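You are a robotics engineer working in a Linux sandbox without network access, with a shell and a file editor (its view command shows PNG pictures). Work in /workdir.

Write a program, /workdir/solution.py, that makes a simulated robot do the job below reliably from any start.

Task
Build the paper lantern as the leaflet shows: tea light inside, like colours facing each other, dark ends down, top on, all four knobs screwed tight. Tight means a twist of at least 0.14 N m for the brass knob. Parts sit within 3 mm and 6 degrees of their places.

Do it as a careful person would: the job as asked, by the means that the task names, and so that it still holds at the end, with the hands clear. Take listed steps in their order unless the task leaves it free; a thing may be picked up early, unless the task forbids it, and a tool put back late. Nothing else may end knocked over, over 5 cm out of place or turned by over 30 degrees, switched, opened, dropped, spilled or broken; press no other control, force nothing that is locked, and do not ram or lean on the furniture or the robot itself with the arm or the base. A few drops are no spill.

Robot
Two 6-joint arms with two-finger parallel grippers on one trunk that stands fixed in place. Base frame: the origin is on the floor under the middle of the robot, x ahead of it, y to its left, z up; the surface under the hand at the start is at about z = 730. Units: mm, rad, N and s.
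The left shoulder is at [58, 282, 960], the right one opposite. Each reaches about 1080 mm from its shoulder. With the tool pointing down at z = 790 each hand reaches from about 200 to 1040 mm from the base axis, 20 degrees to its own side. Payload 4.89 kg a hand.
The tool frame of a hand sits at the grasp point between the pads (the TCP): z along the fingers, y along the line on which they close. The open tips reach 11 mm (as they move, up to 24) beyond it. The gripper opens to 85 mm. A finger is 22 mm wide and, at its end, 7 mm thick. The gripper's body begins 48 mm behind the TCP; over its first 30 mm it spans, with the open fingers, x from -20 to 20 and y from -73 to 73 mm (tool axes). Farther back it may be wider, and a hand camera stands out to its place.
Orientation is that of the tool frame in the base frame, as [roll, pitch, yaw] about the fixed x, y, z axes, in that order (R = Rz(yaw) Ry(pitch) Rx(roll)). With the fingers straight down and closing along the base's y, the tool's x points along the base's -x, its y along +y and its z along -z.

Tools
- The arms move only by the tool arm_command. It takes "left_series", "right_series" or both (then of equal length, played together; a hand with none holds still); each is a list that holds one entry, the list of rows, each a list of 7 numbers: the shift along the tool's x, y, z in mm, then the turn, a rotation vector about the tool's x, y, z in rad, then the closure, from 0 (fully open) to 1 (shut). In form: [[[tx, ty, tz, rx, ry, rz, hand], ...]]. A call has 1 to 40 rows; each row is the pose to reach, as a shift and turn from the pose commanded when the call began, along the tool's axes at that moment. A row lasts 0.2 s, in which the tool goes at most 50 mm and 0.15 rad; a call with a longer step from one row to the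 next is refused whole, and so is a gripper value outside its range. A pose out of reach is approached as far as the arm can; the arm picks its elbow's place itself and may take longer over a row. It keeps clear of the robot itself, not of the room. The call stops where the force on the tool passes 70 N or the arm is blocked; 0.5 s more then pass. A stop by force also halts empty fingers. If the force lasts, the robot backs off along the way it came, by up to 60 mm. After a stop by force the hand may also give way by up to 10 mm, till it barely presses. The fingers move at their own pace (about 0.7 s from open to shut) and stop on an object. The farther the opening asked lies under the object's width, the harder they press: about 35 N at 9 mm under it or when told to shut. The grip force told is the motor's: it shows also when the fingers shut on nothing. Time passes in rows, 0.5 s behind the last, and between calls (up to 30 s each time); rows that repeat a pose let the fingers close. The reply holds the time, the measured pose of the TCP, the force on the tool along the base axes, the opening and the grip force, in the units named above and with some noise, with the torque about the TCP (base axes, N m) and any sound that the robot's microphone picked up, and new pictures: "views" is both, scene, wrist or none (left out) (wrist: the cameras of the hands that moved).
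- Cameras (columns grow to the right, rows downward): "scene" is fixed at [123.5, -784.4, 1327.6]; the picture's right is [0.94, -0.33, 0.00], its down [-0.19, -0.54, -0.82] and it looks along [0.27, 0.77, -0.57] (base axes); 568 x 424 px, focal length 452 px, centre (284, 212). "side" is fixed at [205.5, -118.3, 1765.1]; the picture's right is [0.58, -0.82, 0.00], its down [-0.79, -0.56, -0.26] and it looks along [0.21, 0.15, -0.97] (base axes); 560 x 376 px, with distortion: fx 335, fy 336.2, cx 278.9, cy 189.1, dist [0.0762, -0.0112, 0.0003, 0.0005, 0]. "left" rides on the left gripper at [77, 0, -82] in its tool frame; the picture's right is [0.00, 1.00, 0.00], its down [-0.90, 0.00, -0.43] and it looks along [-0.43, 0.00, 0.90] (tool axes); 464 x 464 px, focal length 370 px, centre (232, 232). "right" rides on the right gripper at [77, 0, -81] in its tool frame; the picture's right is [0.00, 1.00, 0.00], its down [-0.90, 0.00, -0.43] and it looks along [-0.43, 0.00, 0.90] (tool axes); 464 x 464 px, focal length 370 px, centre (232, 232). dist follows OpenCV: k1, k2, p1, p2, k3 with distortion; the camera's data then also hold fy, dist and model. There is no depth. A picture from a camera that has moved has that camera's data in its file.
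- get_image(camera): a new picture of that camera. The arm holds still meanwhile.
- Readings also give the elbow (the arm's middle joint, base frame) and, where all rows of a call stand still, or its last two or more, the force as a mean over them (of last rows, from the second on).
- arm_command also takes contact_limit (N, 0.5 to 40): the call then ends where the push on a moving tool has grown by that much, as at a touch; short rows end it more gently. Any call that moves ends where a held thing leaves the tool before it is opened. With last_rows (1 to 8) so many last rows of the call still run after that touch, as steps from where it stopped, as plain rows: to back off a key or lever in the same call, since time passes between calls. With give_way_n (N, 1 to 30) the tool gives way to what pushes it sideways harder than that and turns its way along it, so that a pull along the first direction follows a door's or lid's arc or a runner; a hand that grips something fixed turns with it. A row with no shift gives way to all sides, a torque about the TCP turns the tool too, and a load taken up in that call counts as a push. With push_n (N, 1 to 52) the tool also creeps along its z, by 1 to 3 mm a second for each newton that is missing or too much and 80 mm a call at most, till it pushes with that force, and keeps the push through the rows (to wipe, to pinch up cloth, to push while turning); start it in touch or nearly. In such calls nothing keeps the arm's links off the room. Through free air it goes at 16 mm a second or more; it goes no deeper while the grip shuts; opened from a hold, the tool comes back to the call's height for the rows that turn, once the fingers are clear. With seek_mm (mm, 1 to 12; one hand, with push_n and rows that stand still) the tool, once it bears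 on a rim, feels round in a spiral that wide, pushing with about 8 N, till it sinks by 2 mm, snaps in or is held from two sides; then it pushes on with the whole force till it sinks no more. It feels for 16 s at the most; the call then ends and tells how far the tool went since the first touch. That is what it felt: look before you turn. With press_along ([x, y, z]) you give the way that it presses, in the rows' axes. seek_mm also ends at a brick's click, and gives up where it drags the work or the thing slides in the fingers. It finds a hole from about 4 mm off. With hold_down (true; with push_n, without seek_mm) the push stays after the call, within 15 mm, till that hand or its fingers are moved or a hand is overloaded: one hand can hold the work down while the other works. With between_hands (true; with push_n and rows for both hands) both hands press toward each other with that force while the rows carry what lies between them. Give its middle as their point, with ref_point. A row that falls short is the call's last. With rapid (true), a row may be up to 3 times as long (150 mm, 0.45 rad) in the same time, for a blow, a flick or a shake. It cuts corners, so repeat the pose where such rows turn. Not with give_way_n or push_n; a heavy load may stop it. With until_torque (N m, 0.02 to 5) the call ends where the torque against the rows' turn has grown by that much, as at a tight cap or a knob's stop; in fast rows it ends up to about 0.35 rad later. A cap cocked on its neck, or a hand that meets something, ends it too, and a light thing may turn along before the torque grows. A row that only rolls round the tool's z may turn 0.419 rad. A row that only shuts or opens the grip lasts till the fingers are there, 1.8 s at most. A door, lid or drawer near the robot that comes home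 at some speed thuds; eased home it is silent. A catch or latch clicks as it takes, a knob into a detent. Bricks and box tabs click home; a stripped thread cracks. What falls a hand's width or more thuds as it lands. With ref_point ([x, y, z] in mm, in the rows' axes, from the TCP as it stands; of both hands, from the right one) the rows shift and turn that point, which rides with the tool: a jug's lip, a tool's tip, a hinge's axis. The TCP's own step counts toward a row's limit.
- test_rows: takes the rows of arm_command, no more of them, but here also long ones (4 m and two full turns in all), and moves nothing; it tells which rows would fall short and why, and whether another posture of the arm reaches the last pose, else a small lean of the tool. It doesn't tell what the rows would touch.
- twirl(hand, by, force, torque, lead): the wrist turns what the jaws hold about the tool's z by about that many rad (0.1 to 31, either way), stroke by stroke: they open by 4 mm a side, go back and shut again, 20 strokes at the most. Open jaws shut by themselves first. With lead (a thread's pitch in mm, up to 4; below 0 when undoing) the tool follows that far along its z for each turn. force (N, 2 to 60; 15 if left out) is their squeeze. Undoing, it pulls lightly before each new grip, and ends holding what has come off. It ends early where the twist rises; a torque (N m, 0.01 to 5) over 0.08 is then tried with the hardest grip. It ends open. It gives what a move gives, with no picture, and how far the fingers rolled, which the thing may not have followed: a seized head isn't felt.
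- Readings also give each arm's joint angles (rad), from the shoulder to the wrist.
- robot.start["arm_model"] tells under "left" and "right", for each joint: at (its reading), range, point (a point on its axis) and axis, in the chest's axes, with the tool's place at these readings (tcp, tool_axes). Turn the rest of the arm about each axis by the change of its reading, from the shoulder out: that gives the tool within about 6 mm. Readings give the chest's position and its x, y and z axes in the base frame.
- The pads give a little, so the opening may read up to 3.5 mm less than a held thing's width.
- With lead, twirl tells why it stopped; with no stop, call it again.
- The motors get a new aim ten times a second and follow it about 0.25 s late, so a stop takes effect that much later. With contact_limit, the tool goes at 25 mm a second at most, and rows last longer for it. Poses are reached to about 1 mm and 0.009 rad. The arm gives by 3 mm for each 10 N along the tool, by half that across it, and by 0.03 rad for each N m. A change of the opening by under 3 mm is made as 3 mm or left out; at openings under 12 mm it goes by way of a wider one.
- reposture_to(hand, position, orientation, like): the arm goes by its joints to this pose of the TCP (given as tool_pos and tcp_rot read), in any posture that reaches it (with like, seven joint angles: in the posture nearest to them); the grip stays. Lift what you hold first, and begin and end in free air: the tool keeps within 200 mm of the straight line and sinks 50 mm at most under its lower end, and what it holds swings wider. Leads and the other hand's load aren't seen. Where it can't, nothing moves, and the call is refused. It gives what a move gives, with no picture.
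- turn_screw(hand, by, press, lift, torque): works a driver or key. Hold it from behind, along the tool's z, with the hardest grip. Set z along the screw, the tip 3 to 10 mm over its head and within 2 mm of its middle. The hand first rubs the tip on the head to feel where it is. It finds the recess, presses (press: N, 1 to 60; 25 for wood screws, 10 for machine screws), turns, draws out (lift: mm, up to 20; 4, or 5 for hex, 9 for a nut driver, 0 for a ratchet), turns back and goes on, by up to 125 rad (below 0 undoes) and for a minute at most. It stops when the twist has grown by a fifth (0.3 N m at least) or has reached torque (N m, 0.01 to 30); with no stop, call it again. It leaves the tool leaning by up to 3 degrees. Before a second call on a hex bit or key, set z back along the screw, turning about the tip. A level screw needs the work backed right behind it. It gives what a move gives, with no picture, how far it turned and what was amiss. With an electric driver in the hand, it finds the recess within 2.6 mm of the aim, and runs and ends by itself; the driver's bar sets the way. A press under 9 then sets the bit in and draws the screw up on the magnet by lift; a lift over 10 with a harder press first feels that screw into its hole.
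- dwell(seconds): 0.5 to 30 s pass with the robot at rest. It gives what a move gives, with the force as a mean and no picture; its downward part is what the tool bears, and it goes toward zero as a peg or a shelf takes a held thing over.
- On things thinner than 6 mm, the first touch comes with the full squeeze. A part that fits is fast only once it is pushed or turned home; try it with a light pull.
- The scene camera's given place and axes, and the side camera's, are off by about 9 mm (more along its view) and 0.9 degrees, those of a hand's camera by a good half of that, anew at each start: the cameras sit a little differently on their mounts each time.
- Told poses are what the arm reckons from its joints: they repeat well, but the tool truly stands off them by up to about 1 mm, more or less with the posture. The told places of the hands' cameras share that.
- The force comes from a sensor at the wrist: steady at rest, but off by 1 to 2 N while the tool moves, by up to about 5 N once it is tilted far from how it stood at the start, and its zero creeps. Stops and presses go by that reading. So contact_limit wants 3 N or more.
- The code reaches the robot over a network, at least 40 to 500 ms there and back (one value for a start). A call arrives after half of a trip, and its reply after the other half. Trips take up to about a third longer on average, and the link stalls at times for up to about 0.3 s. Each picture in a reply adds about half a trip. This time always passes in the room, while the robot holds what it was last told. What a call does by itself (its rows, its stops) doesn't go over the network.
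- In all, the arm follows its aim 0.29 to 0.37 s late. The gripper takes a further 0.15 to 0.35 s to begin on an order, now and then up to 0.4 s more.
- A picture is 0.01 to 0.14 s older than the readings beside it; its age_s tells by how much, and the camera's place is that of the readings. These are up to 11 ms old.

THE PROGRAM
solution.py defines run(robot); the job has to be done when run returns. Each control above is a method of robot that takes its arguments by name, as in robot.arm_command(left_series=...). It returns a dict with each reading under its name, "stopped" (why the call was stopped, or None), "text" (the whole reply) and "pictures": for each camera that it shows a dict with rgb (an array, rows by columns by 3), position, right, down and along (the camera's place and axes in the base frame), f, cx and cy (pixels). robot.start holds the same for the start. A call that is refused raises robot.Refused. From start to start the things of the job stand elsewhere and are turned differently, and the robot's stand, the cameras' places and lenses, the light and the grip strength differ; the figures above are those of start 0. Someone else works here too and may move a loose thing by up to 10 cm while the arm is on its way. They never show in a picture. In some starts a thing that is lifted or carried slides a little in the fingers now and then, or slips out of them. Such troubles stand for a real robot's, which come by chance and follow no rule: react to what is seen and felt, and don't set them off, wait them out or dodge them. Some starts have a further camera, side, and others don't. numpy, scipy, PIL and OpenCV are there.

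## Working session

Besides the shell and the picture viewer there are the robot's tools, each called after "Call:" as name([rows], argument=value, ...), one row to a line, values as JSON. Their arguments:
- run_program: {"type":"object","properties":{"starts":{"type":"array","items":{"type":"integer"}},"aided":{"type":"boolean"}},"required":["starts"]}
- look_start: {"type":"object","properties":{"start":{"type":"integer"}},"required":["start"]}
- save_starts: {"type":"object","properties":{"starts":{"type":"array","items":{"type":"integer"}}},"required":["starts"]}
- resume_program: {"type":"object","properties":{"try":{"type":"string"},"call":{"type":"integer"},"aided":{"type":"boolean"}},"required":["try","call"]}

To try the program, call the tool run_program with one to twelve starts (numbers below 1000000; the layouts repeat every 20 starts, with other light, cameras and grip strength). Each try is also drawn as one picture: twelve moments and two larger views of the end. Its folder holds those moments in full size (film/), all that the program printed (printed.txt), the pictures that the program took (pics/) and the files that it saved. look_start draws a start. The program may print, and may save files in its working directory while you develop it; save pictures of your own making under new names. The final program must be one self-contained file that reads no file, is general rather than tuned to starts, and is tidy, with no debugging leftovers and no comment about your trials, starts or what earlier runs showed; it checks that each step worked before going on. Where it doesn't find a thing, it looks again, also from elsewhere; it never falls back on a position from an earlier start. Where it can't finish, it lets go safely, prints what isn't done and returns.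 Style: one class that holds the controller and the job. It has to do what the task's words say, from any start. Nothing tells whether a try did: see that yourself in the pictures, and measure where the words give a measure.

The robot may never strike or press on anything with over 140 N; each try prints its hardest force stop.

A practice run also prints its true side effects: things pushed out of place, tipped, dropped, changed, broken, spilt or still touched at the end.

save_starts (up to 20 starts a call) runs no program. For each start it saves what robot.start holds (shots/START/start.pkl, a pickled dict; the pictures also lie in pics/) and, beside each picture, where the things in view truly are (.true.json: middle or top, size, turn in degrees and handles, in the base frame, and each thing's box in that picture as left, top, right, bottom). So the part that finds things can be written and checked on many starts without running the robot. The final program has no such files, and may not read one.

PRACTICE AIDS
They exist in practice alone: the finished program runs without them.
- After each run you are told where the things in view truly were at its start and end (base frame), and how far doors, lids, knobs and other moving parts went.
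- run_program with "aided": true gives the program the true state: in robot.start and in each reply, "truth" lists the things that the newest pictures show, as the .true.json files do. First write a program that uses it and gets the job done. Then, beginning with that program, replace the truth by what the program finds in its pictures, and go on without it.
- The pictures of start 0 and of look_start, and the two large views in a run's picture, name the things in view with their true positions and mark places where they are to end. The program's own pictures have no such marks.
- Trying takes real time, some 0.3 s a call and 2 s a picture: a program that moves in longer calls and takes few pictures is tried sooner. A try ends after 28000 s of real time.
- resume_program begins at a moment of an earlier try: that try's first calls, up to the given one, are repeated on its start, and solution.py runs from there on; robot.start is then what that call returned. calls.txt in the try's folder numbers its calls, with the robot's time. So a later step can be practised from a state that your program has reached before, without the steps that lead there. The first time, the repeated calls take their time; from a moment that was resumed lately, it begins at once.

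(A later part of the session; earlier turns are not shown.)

Call:
run_program(starts=[100,101,102,103,104,105,106,107,108,109])

```text
start 100: the program ran to its end; ended at 1850 s after 720 calls; force stops 0; side effects: none; picture: runs/047_start100/film.png
truly, at the start (base frame, mm): lantern base middle [368.0, -22.0, 802.0], turned -113.0 degrees; battery tea light middle [396.0, -275.0, 756.0], turned -93.0 degrees; grooved post middle [465.0, -203.0, 793.0], turned -93.0 degrees; grooved post middle [462.0, -253.0, 793.0], turned -93.0 degrees; grooved post middle [460.0, -303.0, 793.0], turned -93.0 degrees; grooved post middle [457.0, -353.0, 793.0], turned -93.0 degrees; orange paper panel middle [316.0, 176.0, 790.0], turned -87.0 degrees; pink paper panel middle [361.0, 178.0, 790.0], turned -87.0 degrees; orange paper panel middle [406.0, 180.0, 790.0], turned -87.0 degrees; pink paper panel middle [451.0, 182.0, 790.0], turned -87.0 degrees; lantern top middle [546.0, 3.0, 753.0], turned -92.0 degrees; brass knob middle [338.0, -197.0, 749.0], turned -93.0 degrees; brass knob middle [545.0, -250.0, 741.0], turned 116.0 degrees; brass knob middle [239.0, -392.0, 741.0], turned -152.0 degrees; brass knob middle [225.0, -326.0, 741.0], turned 133.0 degrees; panel holder middle [384.0, 179.0, 748.0], turned -87.0 degrees
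truly, at the end (base frame, mm): lantern base middle [368.0, -23.0, 802.0], turned -113.0 degrees; battery tea light middle [368.0, -23.0, 765.0], turned -117.0 degrees; grooved post middle [434.0, 3.0, 802.0], turned 158.0 degrees; grooved post middle [394.0, -89.0, 802.0], turned 157.0 degrees; grooved post middle [341.0, 42.0, 802.0], turned 157.0 degrees; grooved post middle [303.0, -50.0, 802.0], turned -111.0 degrees; orange paper panel middle [415.0, -43.0, 804.0], turned 67.0 degrees; pink paper panel middle [388.0, 23.0, 804.0], turned -23.0 degrees; orange paper panel middle [322.0, -4.0, 804.0], turned 67.0 degrees; pink paper panel middle [349.0, -69.0, 804.0], turned -23.0 degrees; lantern top middle [369.0, -23.0, 880.0], turned -113.0 degrees; brass knob middle [434.0, 3.0, 876.0], turned -146.0 degrees; brass knob middle [395.0, -89.0, 876.0], turned 61.0 degrees; brass knob middle [303.0, -50.0, 876.0], turned -19.0 degrees; brass knob middle [342.0, 42.0, 876.0], turned -71.0 degrees; orange t-shirt middle [600.0, 553.0, 766.0], its own corners (two of the hem, then the upper outer ends) [[605.0, 474.0, 735.0], [597.0, 546.0, 735.0], [699.0, 603.0, 735.0], [524.0, 498.0, 735.0]], the middle of its top edge [623.0, 637.0, 739.0], 21% lying open
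the tea light is no longer where it was; trying again
the knob slipped out of the fingers; trying again
The lantern is built.

start 101: the program ran to its end; ended at 1666 s after 502 calls; force stops 0; side effects: none; picture: runs/047_start101/film.png
truly, at the start (base frame, mm): lantern base middle [435.0, -3.0, 802.0], turned -92.0 degrees; battery tea light middle [431.0, -233.0, 756.0], turned -89.0 degrees; grooved post middle [495.0, -157.0, 793.0], turned -89.0 degrees; grooved post middle [496.0, -207.0, 793.0], turned -89.0 degrees; grooved post middle [496.0, -257.0, 793.0], turned -89.0 degrees; grooved post middle [497.0, -307.0, 793.0], turned -89.0 degrees; orange paper panel middle [379.0, 227.0, 790.0], turned -91.0 degrees; pink paper panel middle [424.0, 226.0, 790.0], turned -91.0 degrees; orange paper panel middle [469.0, 225.0, 790.0], turned -91.0 degrees; pink paper panel middle [514.0, 224.0, 790.0], turned -91.0 degrees; lantern top middle [602.0, 61.0, 753.0], turned -90.0 degrees; brass knob middle [368.0, -159.0, 749.0], turned -89.0 degrees; brass knob middle [389.0, -396.0, 741.0], turned -53.0 degrees; brass knob middle [298.0, -231.0, 741.0], turned 128.0 degrees; brass knob middle [491.0, -396.0, 741.0], turned 92.0 degrees; panel holder middle [447.0, 225.0, 748.0], turned -91.0 degrees
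truly, at the end (base frame, mm): lantern base middle [434.0, -2.0, 802.0], turned -92.0 degrees; battery tea light middle [433.0, -2.0, 765.0], turned -91.0 degrees; grooved post middle [486.0, 46.0, 802.0], turned 177.0 degrees; grooved post middle [482.0, -54.0, 802.0], turned -2.0 degrees; grooved post middle [386.0, 50.0, 802.0], turned -2.0 degrees; grooved post middle [382.0, -50.0, 802.0], turned -92.0 degrees; orange paper panel middle [385.0, 0.0, 804.0], turned 88.0 degrees; pink paper panel middle [437.0, 49.0, 804.0], turned 177.0 degrees; orange paper panel middle [484.0, -4.0, 804.0], turned 88.0 degrees; pink paper panel middle [433.0, -52.0, 804.0], turned 178.0 degrees; lantern top middle [434.0, -2.0, 880.0], turned -92.0 degrees; brass knob middle [486.0, 46.0, 876.0], turned -119.0 degrees; brass knob middle [386.0, 50.0, 876.0], turned -85.0 degrees; brass knob middle [482.0, -54.0, 876.0], turned 97.0 degrees; brass knob middle [382.0, -50.0, 876.0], turned 58.0 degrees; orange t-shirt middle [651.0, 603.0, 766.0], its own corners (two of the hem, then the upper outer ends) [[655.0, 524.0, 735.0], [647.0, 596.0, 735.0], [749.0, 652.0, 735.0], [574.0, 548.0, 735.0]], the middle of its top edge [674.0, 687.0, 739.0], 21% lying open
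The lantern is built.

start 102: the program ran to its end; ended at 1668 s after 504 calls; force stops 0; side effects: none; picture: runs/047_start102/film.png
truly, at the start (base frame, mm): lantern base middle [428.0, -4.0, 802.0], turned -105.0 degrees; battery tea light middle [437.0, -230.0, 756.0], turned -90.0 degrees; grooved post middle [502.0, -155.0, 793.0], turned -90.0 degrees; grooved post middle [502.0, -205.0, 793.0], turned -90.0 degrees; grooved post middle [502.0, -255.0, 793.0], turned -90.0 degrees; grooved post middle [502.0, -305.0, 793.0], turned -90.0 degrees; orange paper panel middle [376.0, 270.0, 790.0], turned -98.0 degrees; pink paper panel middle [420.0, 264.0, 790.0], turned -98.0 degrees; orange paper panel middle [465.0, 257.0, 790.0], turned -98.0 degrees; pink paper panel middle [509.0, 251.0, 790.0], turned -98.0 degrees; lantern top middle [617.0, 79.0, 753.0], turned -96.0 degrees; brass knob middle [375.0, -155.0, 749.0], turned -90.0 degrees; brass knob middle [304.0, -273.0, 741.0], turned 97.0 degrees; brass knob middle [576.0, -240.0, 741.0], turned 60.0 degrees; brass knob middle [357.0, -383.0, 741.0], turned -13.0 degrees; panel holder middle [443.0, 261.0, 748.0], turned -98.0 degrees
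truly, at the end (base frame, mm): lantern base middle [428.0, -4.0, 802.0], turned -105.0 degrees; battery tea light middle [427.0, -4.0, 765.0], turned -104.0 degrees; grooved post middle [489.0, 32.0, 802.0], turned -14.0 degrees; grooved post middle [463.0, -66.0, 802.0], turned -15.0 degrees; grooved post middle [391.0, 57.0, 802.0], turned -16.0 degrees; grooved post middle [367.0, -40.0, 802.0], turned -105.0 degrees; orange paper panel middle [379.0, 9.0, 804.0], turned 76.0 degrees; pink paper panel middle [441.0, 44.0, 804.0], turned 166.0 degrees; orange paper panel middle [477.0, -16.0, 804.0], turned 75.0 degrees; pink paper panel middle [416.0, -53.0, 804.0], turned 165.0 degrees; lantern top middle [428.0, -4.0, 880.0], turned 75.0 degrees; brass knob middle [489.0, 32.0, 876.0], turned -136.0 degrees; brass knob middle [392.0, 57.0, 876.0], turned 52.0 degrees; brass knob middle [463.0, -65.0, 876.0], turned 12.0 degrees; brass knob middle [367.0, -40.0, 876.0], turned -63.0 degrees; panel holder middle [443.0, 260.0, 748.0], turned -98.0 degrees
The lantern is built.

start 103: the program ran to its end; ended at 1732 s after 548 calls; force stops 0; side effects: none; picture: runs/047_start103/film.png
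truly, at the start (base frame, mm): lantern base middle [469.0, -65.0, 802.0], turned -101.0 degrees; battery tea light middle [487.0, -330.0, 756.0], turned -90.0 degrees; grooved post middle [552.0, -255.0, 793.0], turned -90.0 degrees; grooved post middle [552.0, -305.0, 793.0], turned -90.0 degrees; grooved post middle [552.0, -355.0, 793.0], turned -90.0 degrees; grooved post middle [552.0, -405.0, 793.0], turned -90.0 degrees; orange paper panel middle [420.0, 165.0, 790.0], turned -106.0 degrees; pink paper panel middle [463.0, 152.0, 790.0], turned -106.0 degrees; orange paper panel middle [507.0, 140.0, 790.0], turned -106.0 degrees; pink paper panel middle [550.0, 128.0, 790.0], turned -106.0 degrees; lantern top middle [665.0, -29.0, 753.0], turned -88.0 degrees; brass knob middle [425.0, -255.0, 749.0], turned -90.0 degrees; brass knob middle [638.0, -359.0, 741.0], turned 2.0 degrees; brass knob middle [352.0, -454.0, 741.0], turned -54.0 degrees; brass knob middle [419.0, -513.0, 741.0], turned 166.0 degrees; post holder middle [490.0, -330.0, 749.0], turned -90.0 degrees
truly, at the end (base frame, mm): lantern base middle [470.0, -64.0, 802.0], turned -101.0 degrees; battery tea light middle [470.0, -64.0, 765.0], turned -101.0 degrees; grooved post middle [528.0, -25.0, 802.0], turned 171.0 degrees; grooved post middle [509.0, -123.0, 802.0], turned -10.0 degrees; grooved post middle [430.0, -6.0, 802.0], turned -11.0 degrees; grooved post middle [411.0, -104.0, 802.0], turned -101.0 degrees; orange paper panel middle [421.0, -56.0, 804.0], turned 79.0 degrees; pink paper panel middle [461.0, -114.0, 804.0], turned 169.0 degrees; orange paper panel middle [518.0, -74.0, 804.0], turned 79.0 degrees; pink paper panel middle [480.0, -16.0, 804.0], turned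 168.0 degrees; lantern top middle [470.0, -64.0, 880.0], turned -101.0 degrees; brass knob middle [528.0, -25.0, 876.0], turned -126.0 degrees; brass knob middle [509.0, -123.0, 876.0], turned -38.0 degrees; brass knob middle [430.0, -6.0, 876.0], turned -102.0 degrees; brass knob middle [411.0, -104.0, 876.0], turned 118.0 degrees; post holder middle [490.0, -330.0, 749.0], turned -90.0 degrees
the fingers didn't close on the panel; trying again
The lantern is built.

start 104: the program ran to its end; ended at 1668 s after 543 calls; force stops 0; side effects: none; picture: runs/047_start104/film.png
truly, at the start (base frame, mm): lantern base middle [463.0, 75.0, 802.0], turned -75.0 degrees; battery tea light middle [487.0, -175.0, 756.0], turned -96.0 degrees; grooved post middle [559.0, -108.0, 793.0], turned -96.0 degrees; grooved post middle [554.0, -158.0, 793.0], turned -96.0 degrees; grooved post middle [549.0, -207.0, 793.0], turned -96.0 degrees; grooved post middle [543.0, -257.0, 793.0], turned -96.0 degrees; orange paper panel middle [427.0, 310.0, 790.0], turned -87.0 degrees; pink paper panel middle [472.0, 312.0, 790.0], turned -87.0 degrees; orange paper panel middle [517.0, 314.0, 790.0], turned -87.0 degrees; pink paper panel middle [562.0, 315.0, 790.0], turned -87.0 degrees; lantern top middle [646.0, 103.0, 753.0], turned -83.0 degrees; brass knob middle [433.0, -94.0, 749.0], turned -96.0 degrees; brass knob middle [642.0, -298.0, 741.0], turned 81.0 degrees; brass knob middle [649.0, -176.0, 741.0], turned 7.0 degrees; brass knob middle [636.0, -208.0, 740.0], turned 104.0 degrees; panel holder middle [494.0, 313.0, 748.0], turned -87.0 degrees
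truly, at the end (base frame, mm): lantern base middle [462.0, 74.0, 802.0], turned -75.0 degrees; battery tea light middle [462.0, 74.0, 765.0], turned -81.0 degrees; grooved post middle [498.0, 135.0, 802.0], turned -164.0 degrees; grooved post middle [524.0, 38.0, 802.0], turned -165.0 degrees; grooved post middle [401.0, 108.0, 802.0], turned -165.0 degrees; grooved post middle [427.0, 12.0, 802.0], turned -73.0 degrees; orange paper panel middle [476.0, 25.0, 804.0], turned 15.0 degrees; pink paper panel middle [511.0, 86.0, 804.0], turned -75.0 degrees; orange paper panel middle [450.0, 122.0, 804.0], turned 15.0 degrees; pink paper panel middle [414.0, 60.0, 804.0], turned -75.0 degrees; lantern top middle [462.0, 73.0, 880.0], turned -75.0 degrees; brass knob middle [497.0, 135.0, 876.0], turned -121.0 degrees; brass knob middle [427.0, 12.0, 876.0], turned 59.0 degrees; brass knob middle [524.0, 38.0, 876.0], turned -52.0 degrees; brass knob middle [401.0, 109.0, 876.0], turned -88.0 degrees; panel holder middle [493.0, 312.0, 748.0], turned -88.0 degrees
The lantern is built.

start 105: the program ran to its end; ended at 4217 s after 1886 calls; force stops 0; side effects: none; picture: runs/047_start105/film.png
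truly, at the start (base frame, mm): lantern base middle [519.0, -44.0, 802.0], turned -66.0 degrees; battery tea light middle [537.0, -280.0, 756.0], turned -90.0 degrees; grooved post middle [602.0, -205.0, 793.0], turned -90.0 degrees; grooved post middle [602.0, -255.0, 793.0], turned -90.0 degrees; grooved post middle [602.0, -305.0, 793.0], turned -90.0 degrees; grooved post middle [602.0, -355.0, 793.0], turned -90.0 degrees; orange paper panel middle [465.0, 178.0, 790.0], turned -89.0 degrees; pink paper panel middle [510.0, 179.0, 790.0], turned -89.0 degrees; orange paper panel middle [555.0, 180.0, 790.0], turned -89.0 degrees; pink paper panel middle [600.0, 181.0, 790.0], turned -89.0 degrees; lantern top middle [700.0, 1.0, 753.0], turned -90.0 degrees; brass knob middle [475.0, -205.0, 749.0], turned -90.0 degrees; brass knob middle [677.0, -316.0, 741.0], turned 102.0 degrees; brass knob middle [435.0, -430.0, 741.0], turned 84.0 degrees; brass knob middle [387.0, -383.0, 740.0], turned -79.0 degrees; post holder middle [540.0, -280.0, 749.0], turned -90.0 degrees
truly, at the end (base frame, mm): lantern base middle [526.0, -49.0, 802.0], turned -73.0 degrees; battery tea light middle [527.0, -50.0, 765.0], turned -74.0 degrees; grooved post middle [560.0, 13.0, 802.0], turned -163.0 degrees; grooved post middle [589.0, -83.0, 802.0], turned 17.0 degrees; grooved post middle [464.0, -16.0, 802.0], turned 17.0 degrees; grooved post middle [493.0, -112.0, 802.0], turned -74.0 degrees; orange paper panel middle [479.0, -64.0, 804.0], turned -74.0 degrees; pink paper panel middle [541.0, -98.0, 804.0], turned 17.0 degrees; orange paper panel middle [575.0, -36.0, 804.0], turned -73.0 degrees; pink paper panel middle [513.0, -1.0, 804.0], turned 17.0 degrees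; lantern top middle [526.0, -49.0, 880.0], turned 107.0 degrees; brass knob middle [560.0, 13.0, 876.0], turned -117.0 degrees; brass knob middle [589.0, -83.0, 876.0], turned 93.0 degrees; brass knob middle [464.0, -16.0, 876.0], turned 75.0 degrees; brass knob middle [677.0, 10.0, 740.0], turned 60.0 degrees; post holder middle [540.0, -280.0, 749.0], turned -90.0 degrees
the top isn't down on its seat; trying again
the fingers met something on the way to the knob; trying again
the fingers met something on the way to the knob; trying again
the fingers met something on the way to the knob; trying again
the fingers met something on the way to the knob; trying again
the fingers didn't close on the knob; trying again
the knob couldn't be stood up; trying again
the knob couldn't be stood up; trying again
the knob couldn't be stood up; trying again
the knob couldn't be stood up; trying again
the knob couldn't be stood up; trying again
the knob couldn't be stood up; trying again
the knob couldn't be stood up; giving up
Not done: knob

start 106: the program ran to its end; ended at 1779 s after 639 calls; force stops 0; side effects: none; picture: runs/047_start106/film.png
truly, at the start (base frame, mm): lantern base middle [383.0, -64.0, 802.0], turned -96.0 degrees; battery tea light middle [387.0, -330.0, 756.0], turned -90.0 degrees; grooved post middle [452.0, -255.0, 793.0], turned -90.0 degrees; grooved post middle [452.0, -305.0, 793.0], turned -90.0 degrees; grooved post middle [452.0, -355.0, 793.0], turned -90.0 degrees; grooved post middle [452.0, -405.0, 793.0], turned -90.0 degrees; orange paper panel middle [335.0, 167.0, 790.0], turned -114.0 degrees; pink paper panel middle [376.0, 149.0, 790.0], turned -114.0 degrees; orange paper panel middle [417.0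, 131.0, 790.0], turned -114.0 degrees; pink paper panel middle [459.0, 112.0, 790.0], turned -114.0 degrees; lantern top middle [562.0, -44.0, 753.0], turned -91.0 degrees; brass knob middle [325.0, -255.0, 749.0], turned -90.0 degrees; brass knob middle [594.0, -307.0, 741.0], turned 156.0 degrees; brass knob middle [424.0, -487.0, 741.0], turned -42.0 degrees; brass knob middle [250.0, -387.0, 741.0], turned -27.0 degrees; lantern leaflet middle [755.0, -60.0, 863.0], turned -90.0 degrees
truly, at the end (base frame, mm): lantern base middle [384.0, -64.0, 802.0], turned -96.0 degrees; battery tea light middle [385.0, -63.0, 765.0], turned -96.0 degrees; grooved post middle [439.0, -19.0, 802.0], turned -6.0 degrees; grooved post middle [429.0, -119.0, 802.0], turned -6.0 degrees; grooved post middle [339.0, -9.0, 802.0], turned 174.0 degrees; grooved post middle [330.0, -108.0, 802.0], turned -96.0 degrees; orange paper panel middle [334.0, -59.0, 804.0], turned 85.0 degrees; pink paper panel middle [380.0, -114.0, 804.0], turned 173.0 degrees; orange paper panel middle [435.0, -69.0, 804.0], turned 84.0 degrees; pink paper panel middle [390.0, -14.0, 804.0], turned 174.0 degrees; lantern top middle [384.0, -63.0, 880.0], turned -96.0 degrees; brass knob middle [439.0, -19.0, 876.0], turned -126.0 degrees; brass knob middle [428.0, -119.0, 876.0], turned 119.0 degrees; brass knob middle [329.0, -109.0, 876.0], turned -79.0 degrees; brass knob middle [339.0, -9.0, 876.0], turned 14.0 degrees; orange t-shirt middle [600.0, 503.0, 766.0], its own corners (two of the hem, then the upper outer ends) [[605.0, 424.0, 735.0], [597.0, 496.0, 735.0], [699.0, 553.0, 735.0], [524.0, 448.0, 735.0]], the middle of its top edge [623.0, 587.0, 739.0], 21% lying open
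the top slipped out of the fingers; trying again
The lantern is built.

start 107: the program ran to its end; ended at 1566 s after 478 calls; force stops 0; side effects: none; picture: runs/047_start107/film.png
truly, at the start (base frame, mm): lantern base middle [519.0, 1.0, 802.0], turned -60.0 degrees; battery tea light middle [537.0, -230.0, 756.0], turned -90.0 degrees; grooved post middle [602.0, -155.0, 793.0], turned -90.0 degrees; grooved post middle [602.0, -205.0, 793.0], turned -90.0 degrees; grooved post middle [602.0, -255.0, 793.0], turned -90.0 degrees; grooved post middle [602.0, -305.0, 793.0], turned -90.0 degrees; orange paper panel middle [467.0, 216.0, 790.0], turned -72.0 degrees; pink paper panel middle [510.0, 230.0, 790.0], turned -72.0 degrees; orange paper panel middle [553.0, 244.0, 790.0], turned -72.0 degrees; pink paper panel middle [596.0, 258.0, 790.0], turned -72.0 degrees; lantern top middle [700.0, 50.0, 753.0], turned -90.0 degrees; brass knob middle [475.0, -155.0, 749.0], turned -90.0 degrees; brass knob middle [445.0, -381.0, 741.0], turned -163.0 degrees; brass knob middle [389.0, -253.0, 741.0], turned 96.0 degrees; brass knob middle [770.0, -211.0, 741.0], turned 29.0 degrees; post holder middle [540.0, -230.0, 749.0], turned -90.0 degrees
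truly, at the end (base frame, mm): lantern base middle [519.0, 1.0, 802.0], turned -60.0 degrees; battery tea light middle [519.0, 2.0, 765.0], turned -150.0 degrees; grooved post middle [538.0, 70.0, 802.0], turned -60.0 degrees; grooved post middle [588.0, -17.0, 802.0], turned 120.0 degrees; grooved post middle [451.0, 20.0, 802.0], turned -61.0 degrees; grooved post middle [501.0, -67.0, 802.0], turned -149.0 degrees; orange paper panel middle [562.0, 26.0, 804.0], turned -60.0 degrees; pink paper panel middle [495.0, 45.0, 804.0], turned 30.0 degrees; orange paper panel middle [475.0, -24.0, 804.0], turned -60.0 degrees; pink paper panel middle [544.0, -42.0, 804.0], turned 30.0 degrees; lantern top middle [520.0, 1.0, 880.0], turned 120.0 degrees; brass knob middle [537.0, 70.0, 876.0], turned 161.0 degrees; brass knob middle [501.0, -67.0, 876.0], turned 104.0 degrees; brass knob middle [587.0, -17.0, 876.0], turned 6.0 degrees; brass knob middle [451.0, 20.0, 876.0], turned -63.0 degrees; panel holder middle [531.0, 237.0, 748.0], turned -72.0 degrees
The lantern is built.

start 108: the program ran to its end; ended at 2655 s after 1135 calls; force stops 0; side effects: none; picture: runs/047_start108/film.png
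truly, at the start (base frame, mm): lantern base middle [433.0, 33.0, 802.0], turned -99.0 degrees; battery tea light middle [437.0, -230.0, 756.0], turned -90.0 degrees; grooved post middle [502.0, -155.0, 793.0], turned -90.0 degrees; grooved post middle [502.0, -205.0, 793.0], turned -90.0 degrees; grooved post middle [502.0, -255.0, 793.0], turned -90.0 degrees; grooved post middle [502.0, -305.0, 793.0], turned -90.0 degrees; orange paper panel middle [366.0, 256.0, 790.0], turned -99.0 degrees; pink paper panel middle [410.0, 249.0, 790.0], turned -99.0 degrees; orange paper panel middle [455.0, 242.0, 790.0], turned -99.0 degrees; pink paper panel middle [499.0, 235.0, 790.0], turned -99.0 degrees; lantern top middle [600.0, 50.0, 753.0], turned -90.0 degrees; brass knob middle [375.0, -155.0, 749.0], turned -90.0 degrees; brass knob middle [582.0, -260.0, 741.0], turned -118.0 degrees; brass knob middle [298.0, -241.0, 741.0], turned -119.0 degrees; brass knob middle [280.0, -344.0, 741.0], turned 98.0 degrees; lantern leaflet middle [815.0, 12.0, 863.0], turned -98.0 degrees
truly, at the end (base frame, mm): lantern base middle [433.0, 19.0, 802.0], turned -102.0 degrees; battery tea light middle [432.0, 20.0, 765.0], turned -111.0 degrees; grooved post middle [493.0, 58.0, 802.0], turned 168.0 degrees; grooved post middle [471.0, -40.0, 802.0], turned 169.0 degrees; grooved post middle [394.0, 78.0, 802.0], turned -103.0 degrees; grooved post middle [373.0, -20.0, 802.0], turned -102.0 degrees; orange paper panel middle [384.0, 28.0, 804.0], turned 78.0 degrees; pink paper panel middle [423.0, -31.0, 804.0], turned 168.0 degrees; orange paper panel middle [481.0, 8.0, 804.0], turned 78.0 degrees; pink paper panel middle [444.0, 68.0, 804.0], turned 168.0 degrees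; lantern top middle [433.0, 18.0, 880.0], turned -102.0 degrees; brass knob middle [492.0, 58.0, 876.0], turned -134.0 degrees; brass knob middle [394.0, 79.0, 876.0], turned -164.0 degrees; brass knob middle [471.0, -40.0, 876.0], turned -162.0 degrees; brass knob middle [373.0, -19.0, 876.0], turned -175.0 degrees; orange t-shirt middle [650.0, 603.0, 766.0], its own corners (two of the hem, then the upper outer ends) [[655.0, 524.0, 735.0], [647.0, 596.0, 735.0], [749.0, 653.0, 735.0], [574.0, 548.0, 735.0]], the middle of its top edge [673.0, 687.0, 739.0], 21% lying open
the post slipped out of the fingers; trying again
the panel slipped out of the fingers; trying again
the fingers didn't close on the panel; trying again
the fingers didn't close on the panel; trying again
the fingers didn't close on the panel; trying again
the panel isn't down on its seat; trying again
the fingers didn't close on the panel; trying again
the panel is no longer where it was; trying again
the top is no longer where it was; trying again
The lantern is built.

start 109: the program ran to its end; ended at 1583 s after 486 calls; force stops 0; side effects: none; picture: runs/047_start109/film.png
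truly, at the start (base frame, mm): lantern base middle [422.0, 15.0, 802.0], turned -101.0 degrees; battery tea light middle [437.0, -230.0, 756.0], turned -90.0 degrees; grooved post middle [502.0, -155.0, 793.0], turned -90.0 degrees; grooved post middle [502.0, -205.0, 793.0], turned -90.0 degrees; grooved post middle [502.0, -255.0, 793.0], turned -90.0 degrees; grooved post middle [502.0, -305.0, 793.0], turned -90.0 degrees; orange paper panel middle [373.0, 228.0, 790.0], turned -81.0 degrees; pink paper panel middle [418.0, 235.0, 790.0], turned -81.0 degrees; orange paper panel middle [462.0, 242.0, 790.0], turned -81.0 degrees; pink paper panel middle [507.0, 249.0, 790.0], turned -81.0 degrees; lantern top middle [589.0, 68.0, 753.0], turned -90.0 degrees; brass knob middle [375.0, -155.0, 749.0], turned -90.0 degrees; brass knob middle [586.0, -224.0, 741.0], turned -22.0 degrees; brass knob middle [534.0, -314.0, 749.0], turned -90.0 degrees; brass knob middle [287.0, -215.0, 741.0], turned -20.0 degrees; panel holder middle [440.0, 238.0, 748.0], turned -81.0 degrees
truly, at the end (base frame, mm): lantern base middle [422.0, 16.0, 802.0], turned -101.0 degrees; battery tea light middle [422.0, 16.0, 765.0], turned -95.0 degrees; grooved post middle [481.0, 55.0, 802.0], turned -9.0 degrees; grooved post middle [463.0, -43.0, 802.0], turned -12.0 degrees; grooved post middle [383.0, 74.0, 802.0], turned -11.0 degrees; grooved post middle [364.0, -24.0, 802.0], turned -100.0 degrees; orange paper panel middle [472.0, 5.0, 804.0], turned -101.0 degrees; pink paper panel middle [433.0, 65.0, 804.0], turned -11.0 degrees; orange paper panel middle [373.0, 25.0, 804.0], turned -101.0 degrees; pink paper panel middle [414.0, -34.0, 804.0], turned -11.0 degrees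; lantern top middle [423.0, 16.0, 880.0], turned -101.0 degrees; brass knob middle [481.0, 55.0, 876.0], turned -129.0 degrees; brass knob middle [383.0, 74.0, 876.0], turned -67.0 degrees; brass knob middle [364.0, -24.0, 876.0], turned -125.0 degrees; brass knob middle [462.0, -43.0, 876.0], turned -66.0 degrees; orange t-shirt middle [651.0, 603.0, 766.0], its own corners (two of the hem, then the upper outer ends) [[655.0, 524.0, 735.0], [647.0, 596.0, 735.0], [749.0, 652.0, 735.0], [574.0, 548.0, 735.0]], the middle of its top edge [674.0, 687.0, 739.0], 21% lying open
The lantern is built.
```

View /workdir/runs/047_start104/film.png

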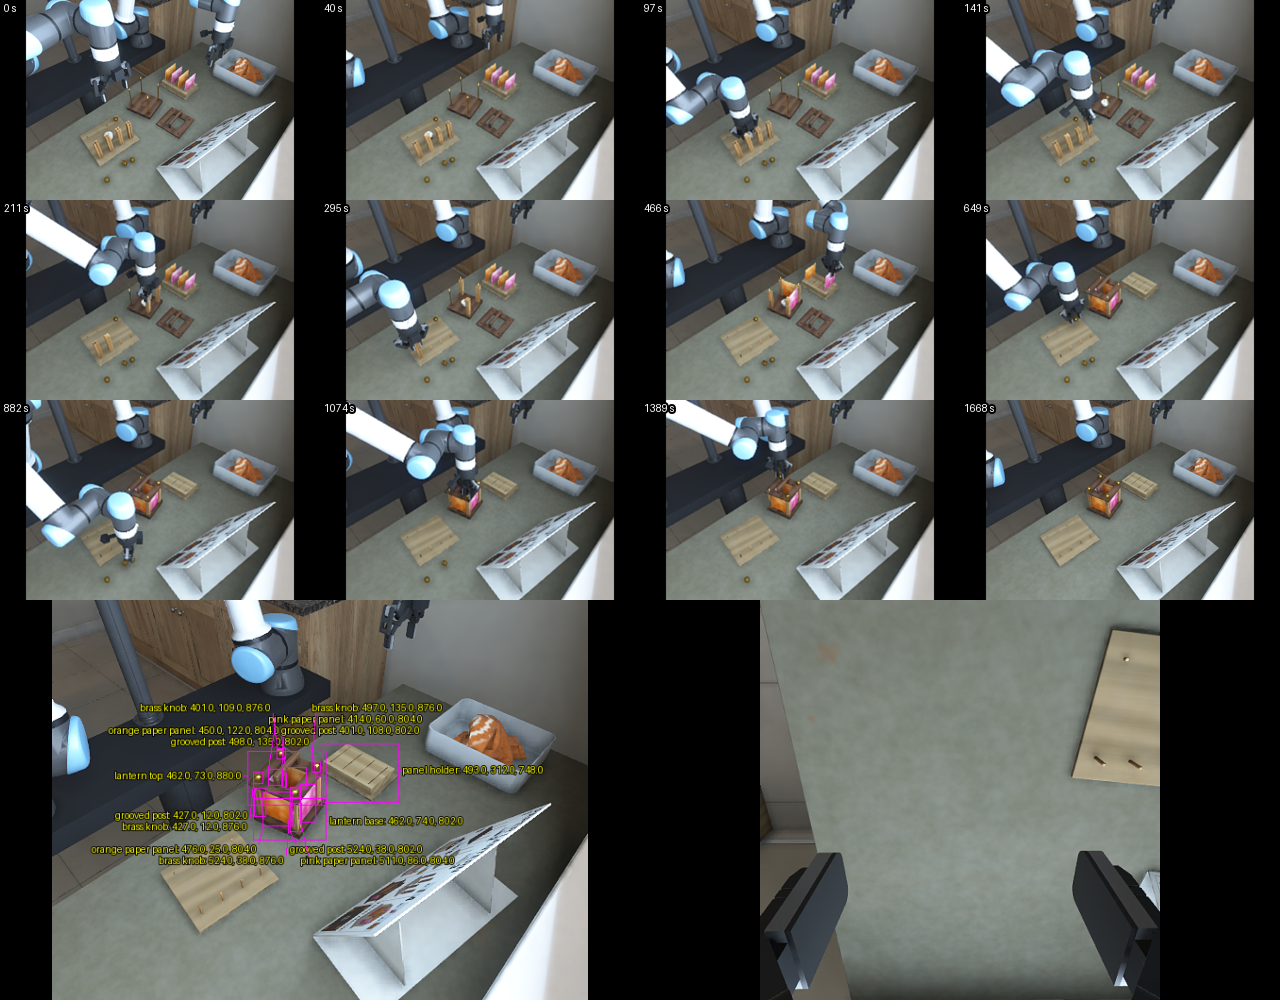

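View /workdir/runs/047_start105/film.png

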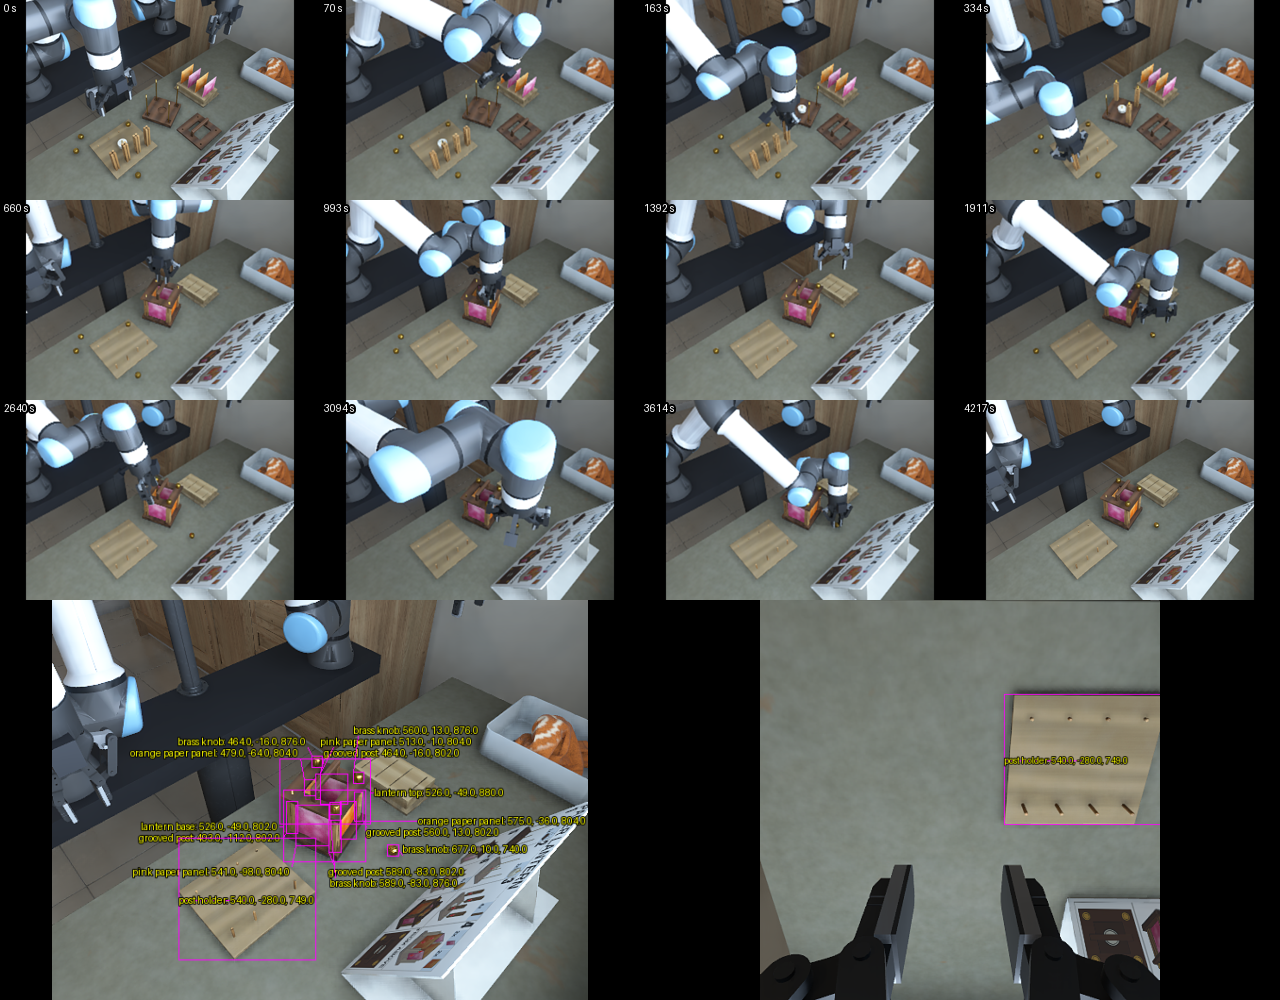

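```bash
cd /workdir && ls runs/047_start105 runs/047_start105/film && ls runs/047_start105/pics | wc -l && ls runs/047_start105/pics | head -8 && head -c 1500 runs/047_start105/calls.txt && cat runs/047_start105/printed.txt | head -40
```

```text
runs/047_start105:
calls.txt
film
film.png
pics
printed.txt
solution.py

runs/047_start105/film:
00_0s.png
01_70s.png
02_163s.png
03_334s.png
04_660s.png
05_993s.png
06_1392s.png
07_1911s.png
08_2640s.png
09_3094s.png
10_3614s.png
11_4217s.png
784
000_left.json
000_left.png
000_right.json
000_right.png
000_scene.json
000_scene.png
000_side.json
000_side.png
1 2.8 s arm_command
2 3.1 s test_rows
3 5.6 s arm_command
4 5.9 s get_image
5 9.2 s test_rows
6 11.7 s arm_command
7 11.9 s get_image
8 12.7 s test_rows
9 16.8 s arm_command
10 17.2 s get_image
11 17.9 s test_rows
12 22.0 s arm_command
13 22.3 s get_image
14 23.0 s test_rows
15 25.4 s arm_command
16 25.7 s get_image
17 26.5 s test_rows
18 29.0 s arm_command
19 29.3 s get_image
20 30.1 s test_rows
21 34.2 s arm_command
22 34.5 s get_image
23 35.2 s test_rows
24 39.7 s arm_command
25 40.0 s get_image
26 41.6 s test_rows
27 44.6 s arm_command
28 44.9 s get_image
29 47.2 s test_rows
30 47.6 s test_rows
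31 51.3 s arm_command
32 51.6 s get_image
33 53.2 s test_rows
34 56.7 s arm_command
35 57.0 s get_image
36 61.2 s arm_command
37 61.5 s test_rows
38 65.2 s arm_command
39 65.5 s get_image
40 67.2 s test_rows
41 69.7 s arm_command
42 69.9 s get_image
43 70.5 s test_rows
44 74.6 s arm_command
45 74.8 s get_image
46 75.4 s test_rows
47 79.5 s arm_command
48 79.8 s get_image
49 80.4 s test_rows
50 82.9 s arm_command
51 83.2 s get_image
52 83.8 s test_rows
53 86.3 s arm_command
54 86.6 s get_image
55 87.2 s test_rows
56 91.2 s arm_command
57 91.5 s get_image
58 92.3 s test_rows
59 96.8 s arm_command
60 97.0 s get_image
61 98.7 s test_rows
62 101.4 s arm_command
63 101.7 s get_image
64 102.7 s test_rows
65 106.2 s arm_command
66 106.5 s get_image
67 107.9 s arm_command
68 111.0 s arm_command
69 112.2 s arm_command
70 114.3 s arm_command
71 116.8 s arm_command
72 120.3 s arm_command
73 12the top isn't down on its seat; trying again
the fingers met something on the way to the knob; trying again
the fingers met something on the way to the knob; trying again
the fingers met something on the way to the knob; trying again
the fingers met something on the way to the knob; trying again
the fingers didn't close on the knob; trying again
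the knob couldn't be stood up; trying again
the knob couldn't be stood up; trying again
the knob couldn't be stood up; trying again
the knob couldn't be stood up; trying again
the knob couldn't be stood up; trying again
the knob couldn't be stood up; trying again
the knob couldn't be stood up; giving up
Not done: knob
```

```bash
cd /workdir && cat dev.py | head -80; cat runs/047_start105/pics/050_right.json 2>/dev/null | head -c 900; echo; grep -n "twirl" runs/047_start105/calls.txt; grep -c get_image runs/047_start105/calls.txt; ls runs/047_start105/pics | tail -3
```

```text
import pickle, glob, cv2, numpy as np, sys, time
from scipy.spatial.transform import Rotation
def load_src(*names):
    g={}
    exec('\n'.join(open(f).read() for f in sorted(glob.glob('/workdir/src/[a-g]_*.py'))), g)
    return g
G=load_src(); globals().update({k:v for k,v in G.items() if not k.startswith('__')})
np.set_printoptions(precision=3, suppress=True, linewidth=170)
def tool_of(r,h):
    T=np.eye(4); T[:3,:3]=Rotation.from_euler('xyz',r[h+'_tcp_rot']).as_matrix(); T[:3,3]=r[h+'_tool_pos']; return T
def old_shot(path,h='right',fix=np.eye(4)):
    r,pic=pickle.load(open(path,'rb'))
    return make_shot(pic,tool_of(r,h),r[h+'_grip_width'],fix)
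def draw(shot, items, sc=2, crop=None):
    im=cv2.resize(np.clip(shot.rgb,0,255).astype(np.uint8)[:,:,::-1],None,fx=sc,fy=sc,interpolation=cv2.INTER_CUBIC)
    allp=[]
    for it in items:
        part,frame=it[:2]; screens=it[2] if len(it)>2 else ()
        m=match_edges(shot,part,frame,1.5,screens)
        if not len(m.weight): continue
        px=project(shot,apply(frame,m.points)); allp.append(px)
        for p,w,o in zip(px,m.weight,m.offset):
            cv2.circle(im,tuple(int(v) for v in ((p+0.5)*sc-0.5)*16),12,(0,255,0) if w>0.3 and abs(o)<0.9 else (0,0,255),-1,cv2.LINE_AA,4)
    if crop and allp:
        c=(np.vstack(allp).min(0)+np.vstack(allp).max(0))/2*sc
        im=cv2.getRectSubPix(im,(crop,crop),tuple(map(float,np.round(c)+0.5)))
    return im
def sheet(ims,cols,path='/workdir/v/a.png'):
    H=max(i.shape[0] for i in ims);W=max(i.shape[1] for i in ims)
    ims=[cv2.copyMakeBorder(i,0,H-i.shape[0],0,W-i.shape[1],0) for i in ims]
    while len(ims)%cols: ims.append(ims[0]*0)
    cv2.imwrite(path,np.vstack([np.hstack(ims[i:i+cols]) for i in range(0,len(ims),cols)]))
def ortho(shot,frame,half,res):
    g=np.arange(-half,half,res)+res/2
    P=np.stack([*np.meshgrid(g,-g),np.zeros((len(g),len(g)))],-1)
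    return cv2.remap(shot.rgb,project(shot,apply(frame,P)).astype(np.float32),None,cv2.INTER_CUBIC).clip(0,255).astype(np.uint8)[:,:,::-1].copy()
def load_shot(f):
    k=pickle.load(open(f,'rb'))
    mount=k['mount'] if 'mount' in k else inverse(k['tool'])@camera_pose(k['pic'])@k['fix']
    s=make_shot(k['pic'],k['tool'],k['opening'],mount); s.meta=k; s.name=f; return s
def load_run(d): return [load_shot(f) for f in sorted(glob.glob(d+'/s[0-9]*.pkl'))]
def builder_from(shot):
    """An offline controller in the state that a dev shot recorded."""
    exec("".join(open(f).read() for f in sorted(glob.glob("/workdir/src/[h-z]_*.py"))), G)
    B=G['LanternBuilder']; b=B.__new__(B); k=shot.meta
    P={p.name:p for p in (BASE,LIGHT,POST,PANEL,TOP,KNOB,HOLDER,RACK)}
    b.arm=Record(hand=k['hand'],aim=k['tool'],closure=0,table=k['table'],mount=k['mount'])
    b.lantern=k['lantern']; b.built=[(P[n],f) for n,f in k['built']]
    b.things=[loose(P[n],f,c) for n,f,c in k['things']]; b.held=None; b.lost=k.get('lost')
    b.can_reach=lambda *goal: True; b.front,b.back=k.get('bounds',(250,900)); b.uses=Counter(); b.tried_grasps=[]; b.homes={t.part:t.frame for t in b.things}; b.slot_colours=k.get('slots',{})
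    return b
{"position": [518.9, -44.1, 1194.0], "right": [0.0035, 1.0, -0.0], "down": [1.0, -0.0035, 0.0013], "along": [0.0013, -0.0, -1.0], "f": 370.1, "cx": 232.0, "cy": 232.0, "age_s": 0.038}
347:347 760.2 s twirl
348:348 823.0 s twirl
349:349 890.4 s twirl
350:350 905.3 s twirl
386:386 993.0 s twirl
387:387 1056.2 s twirl
388:388 1123.6 s twirl
389:389 1135.5 s twirl
874:874 2074.8 s twirl
875:875 2137.3 s twirl
876:876 2204.4 s twirl
877:877 2216.3 s twirl
388
990_right.png
998_right.json
998_right.png
```

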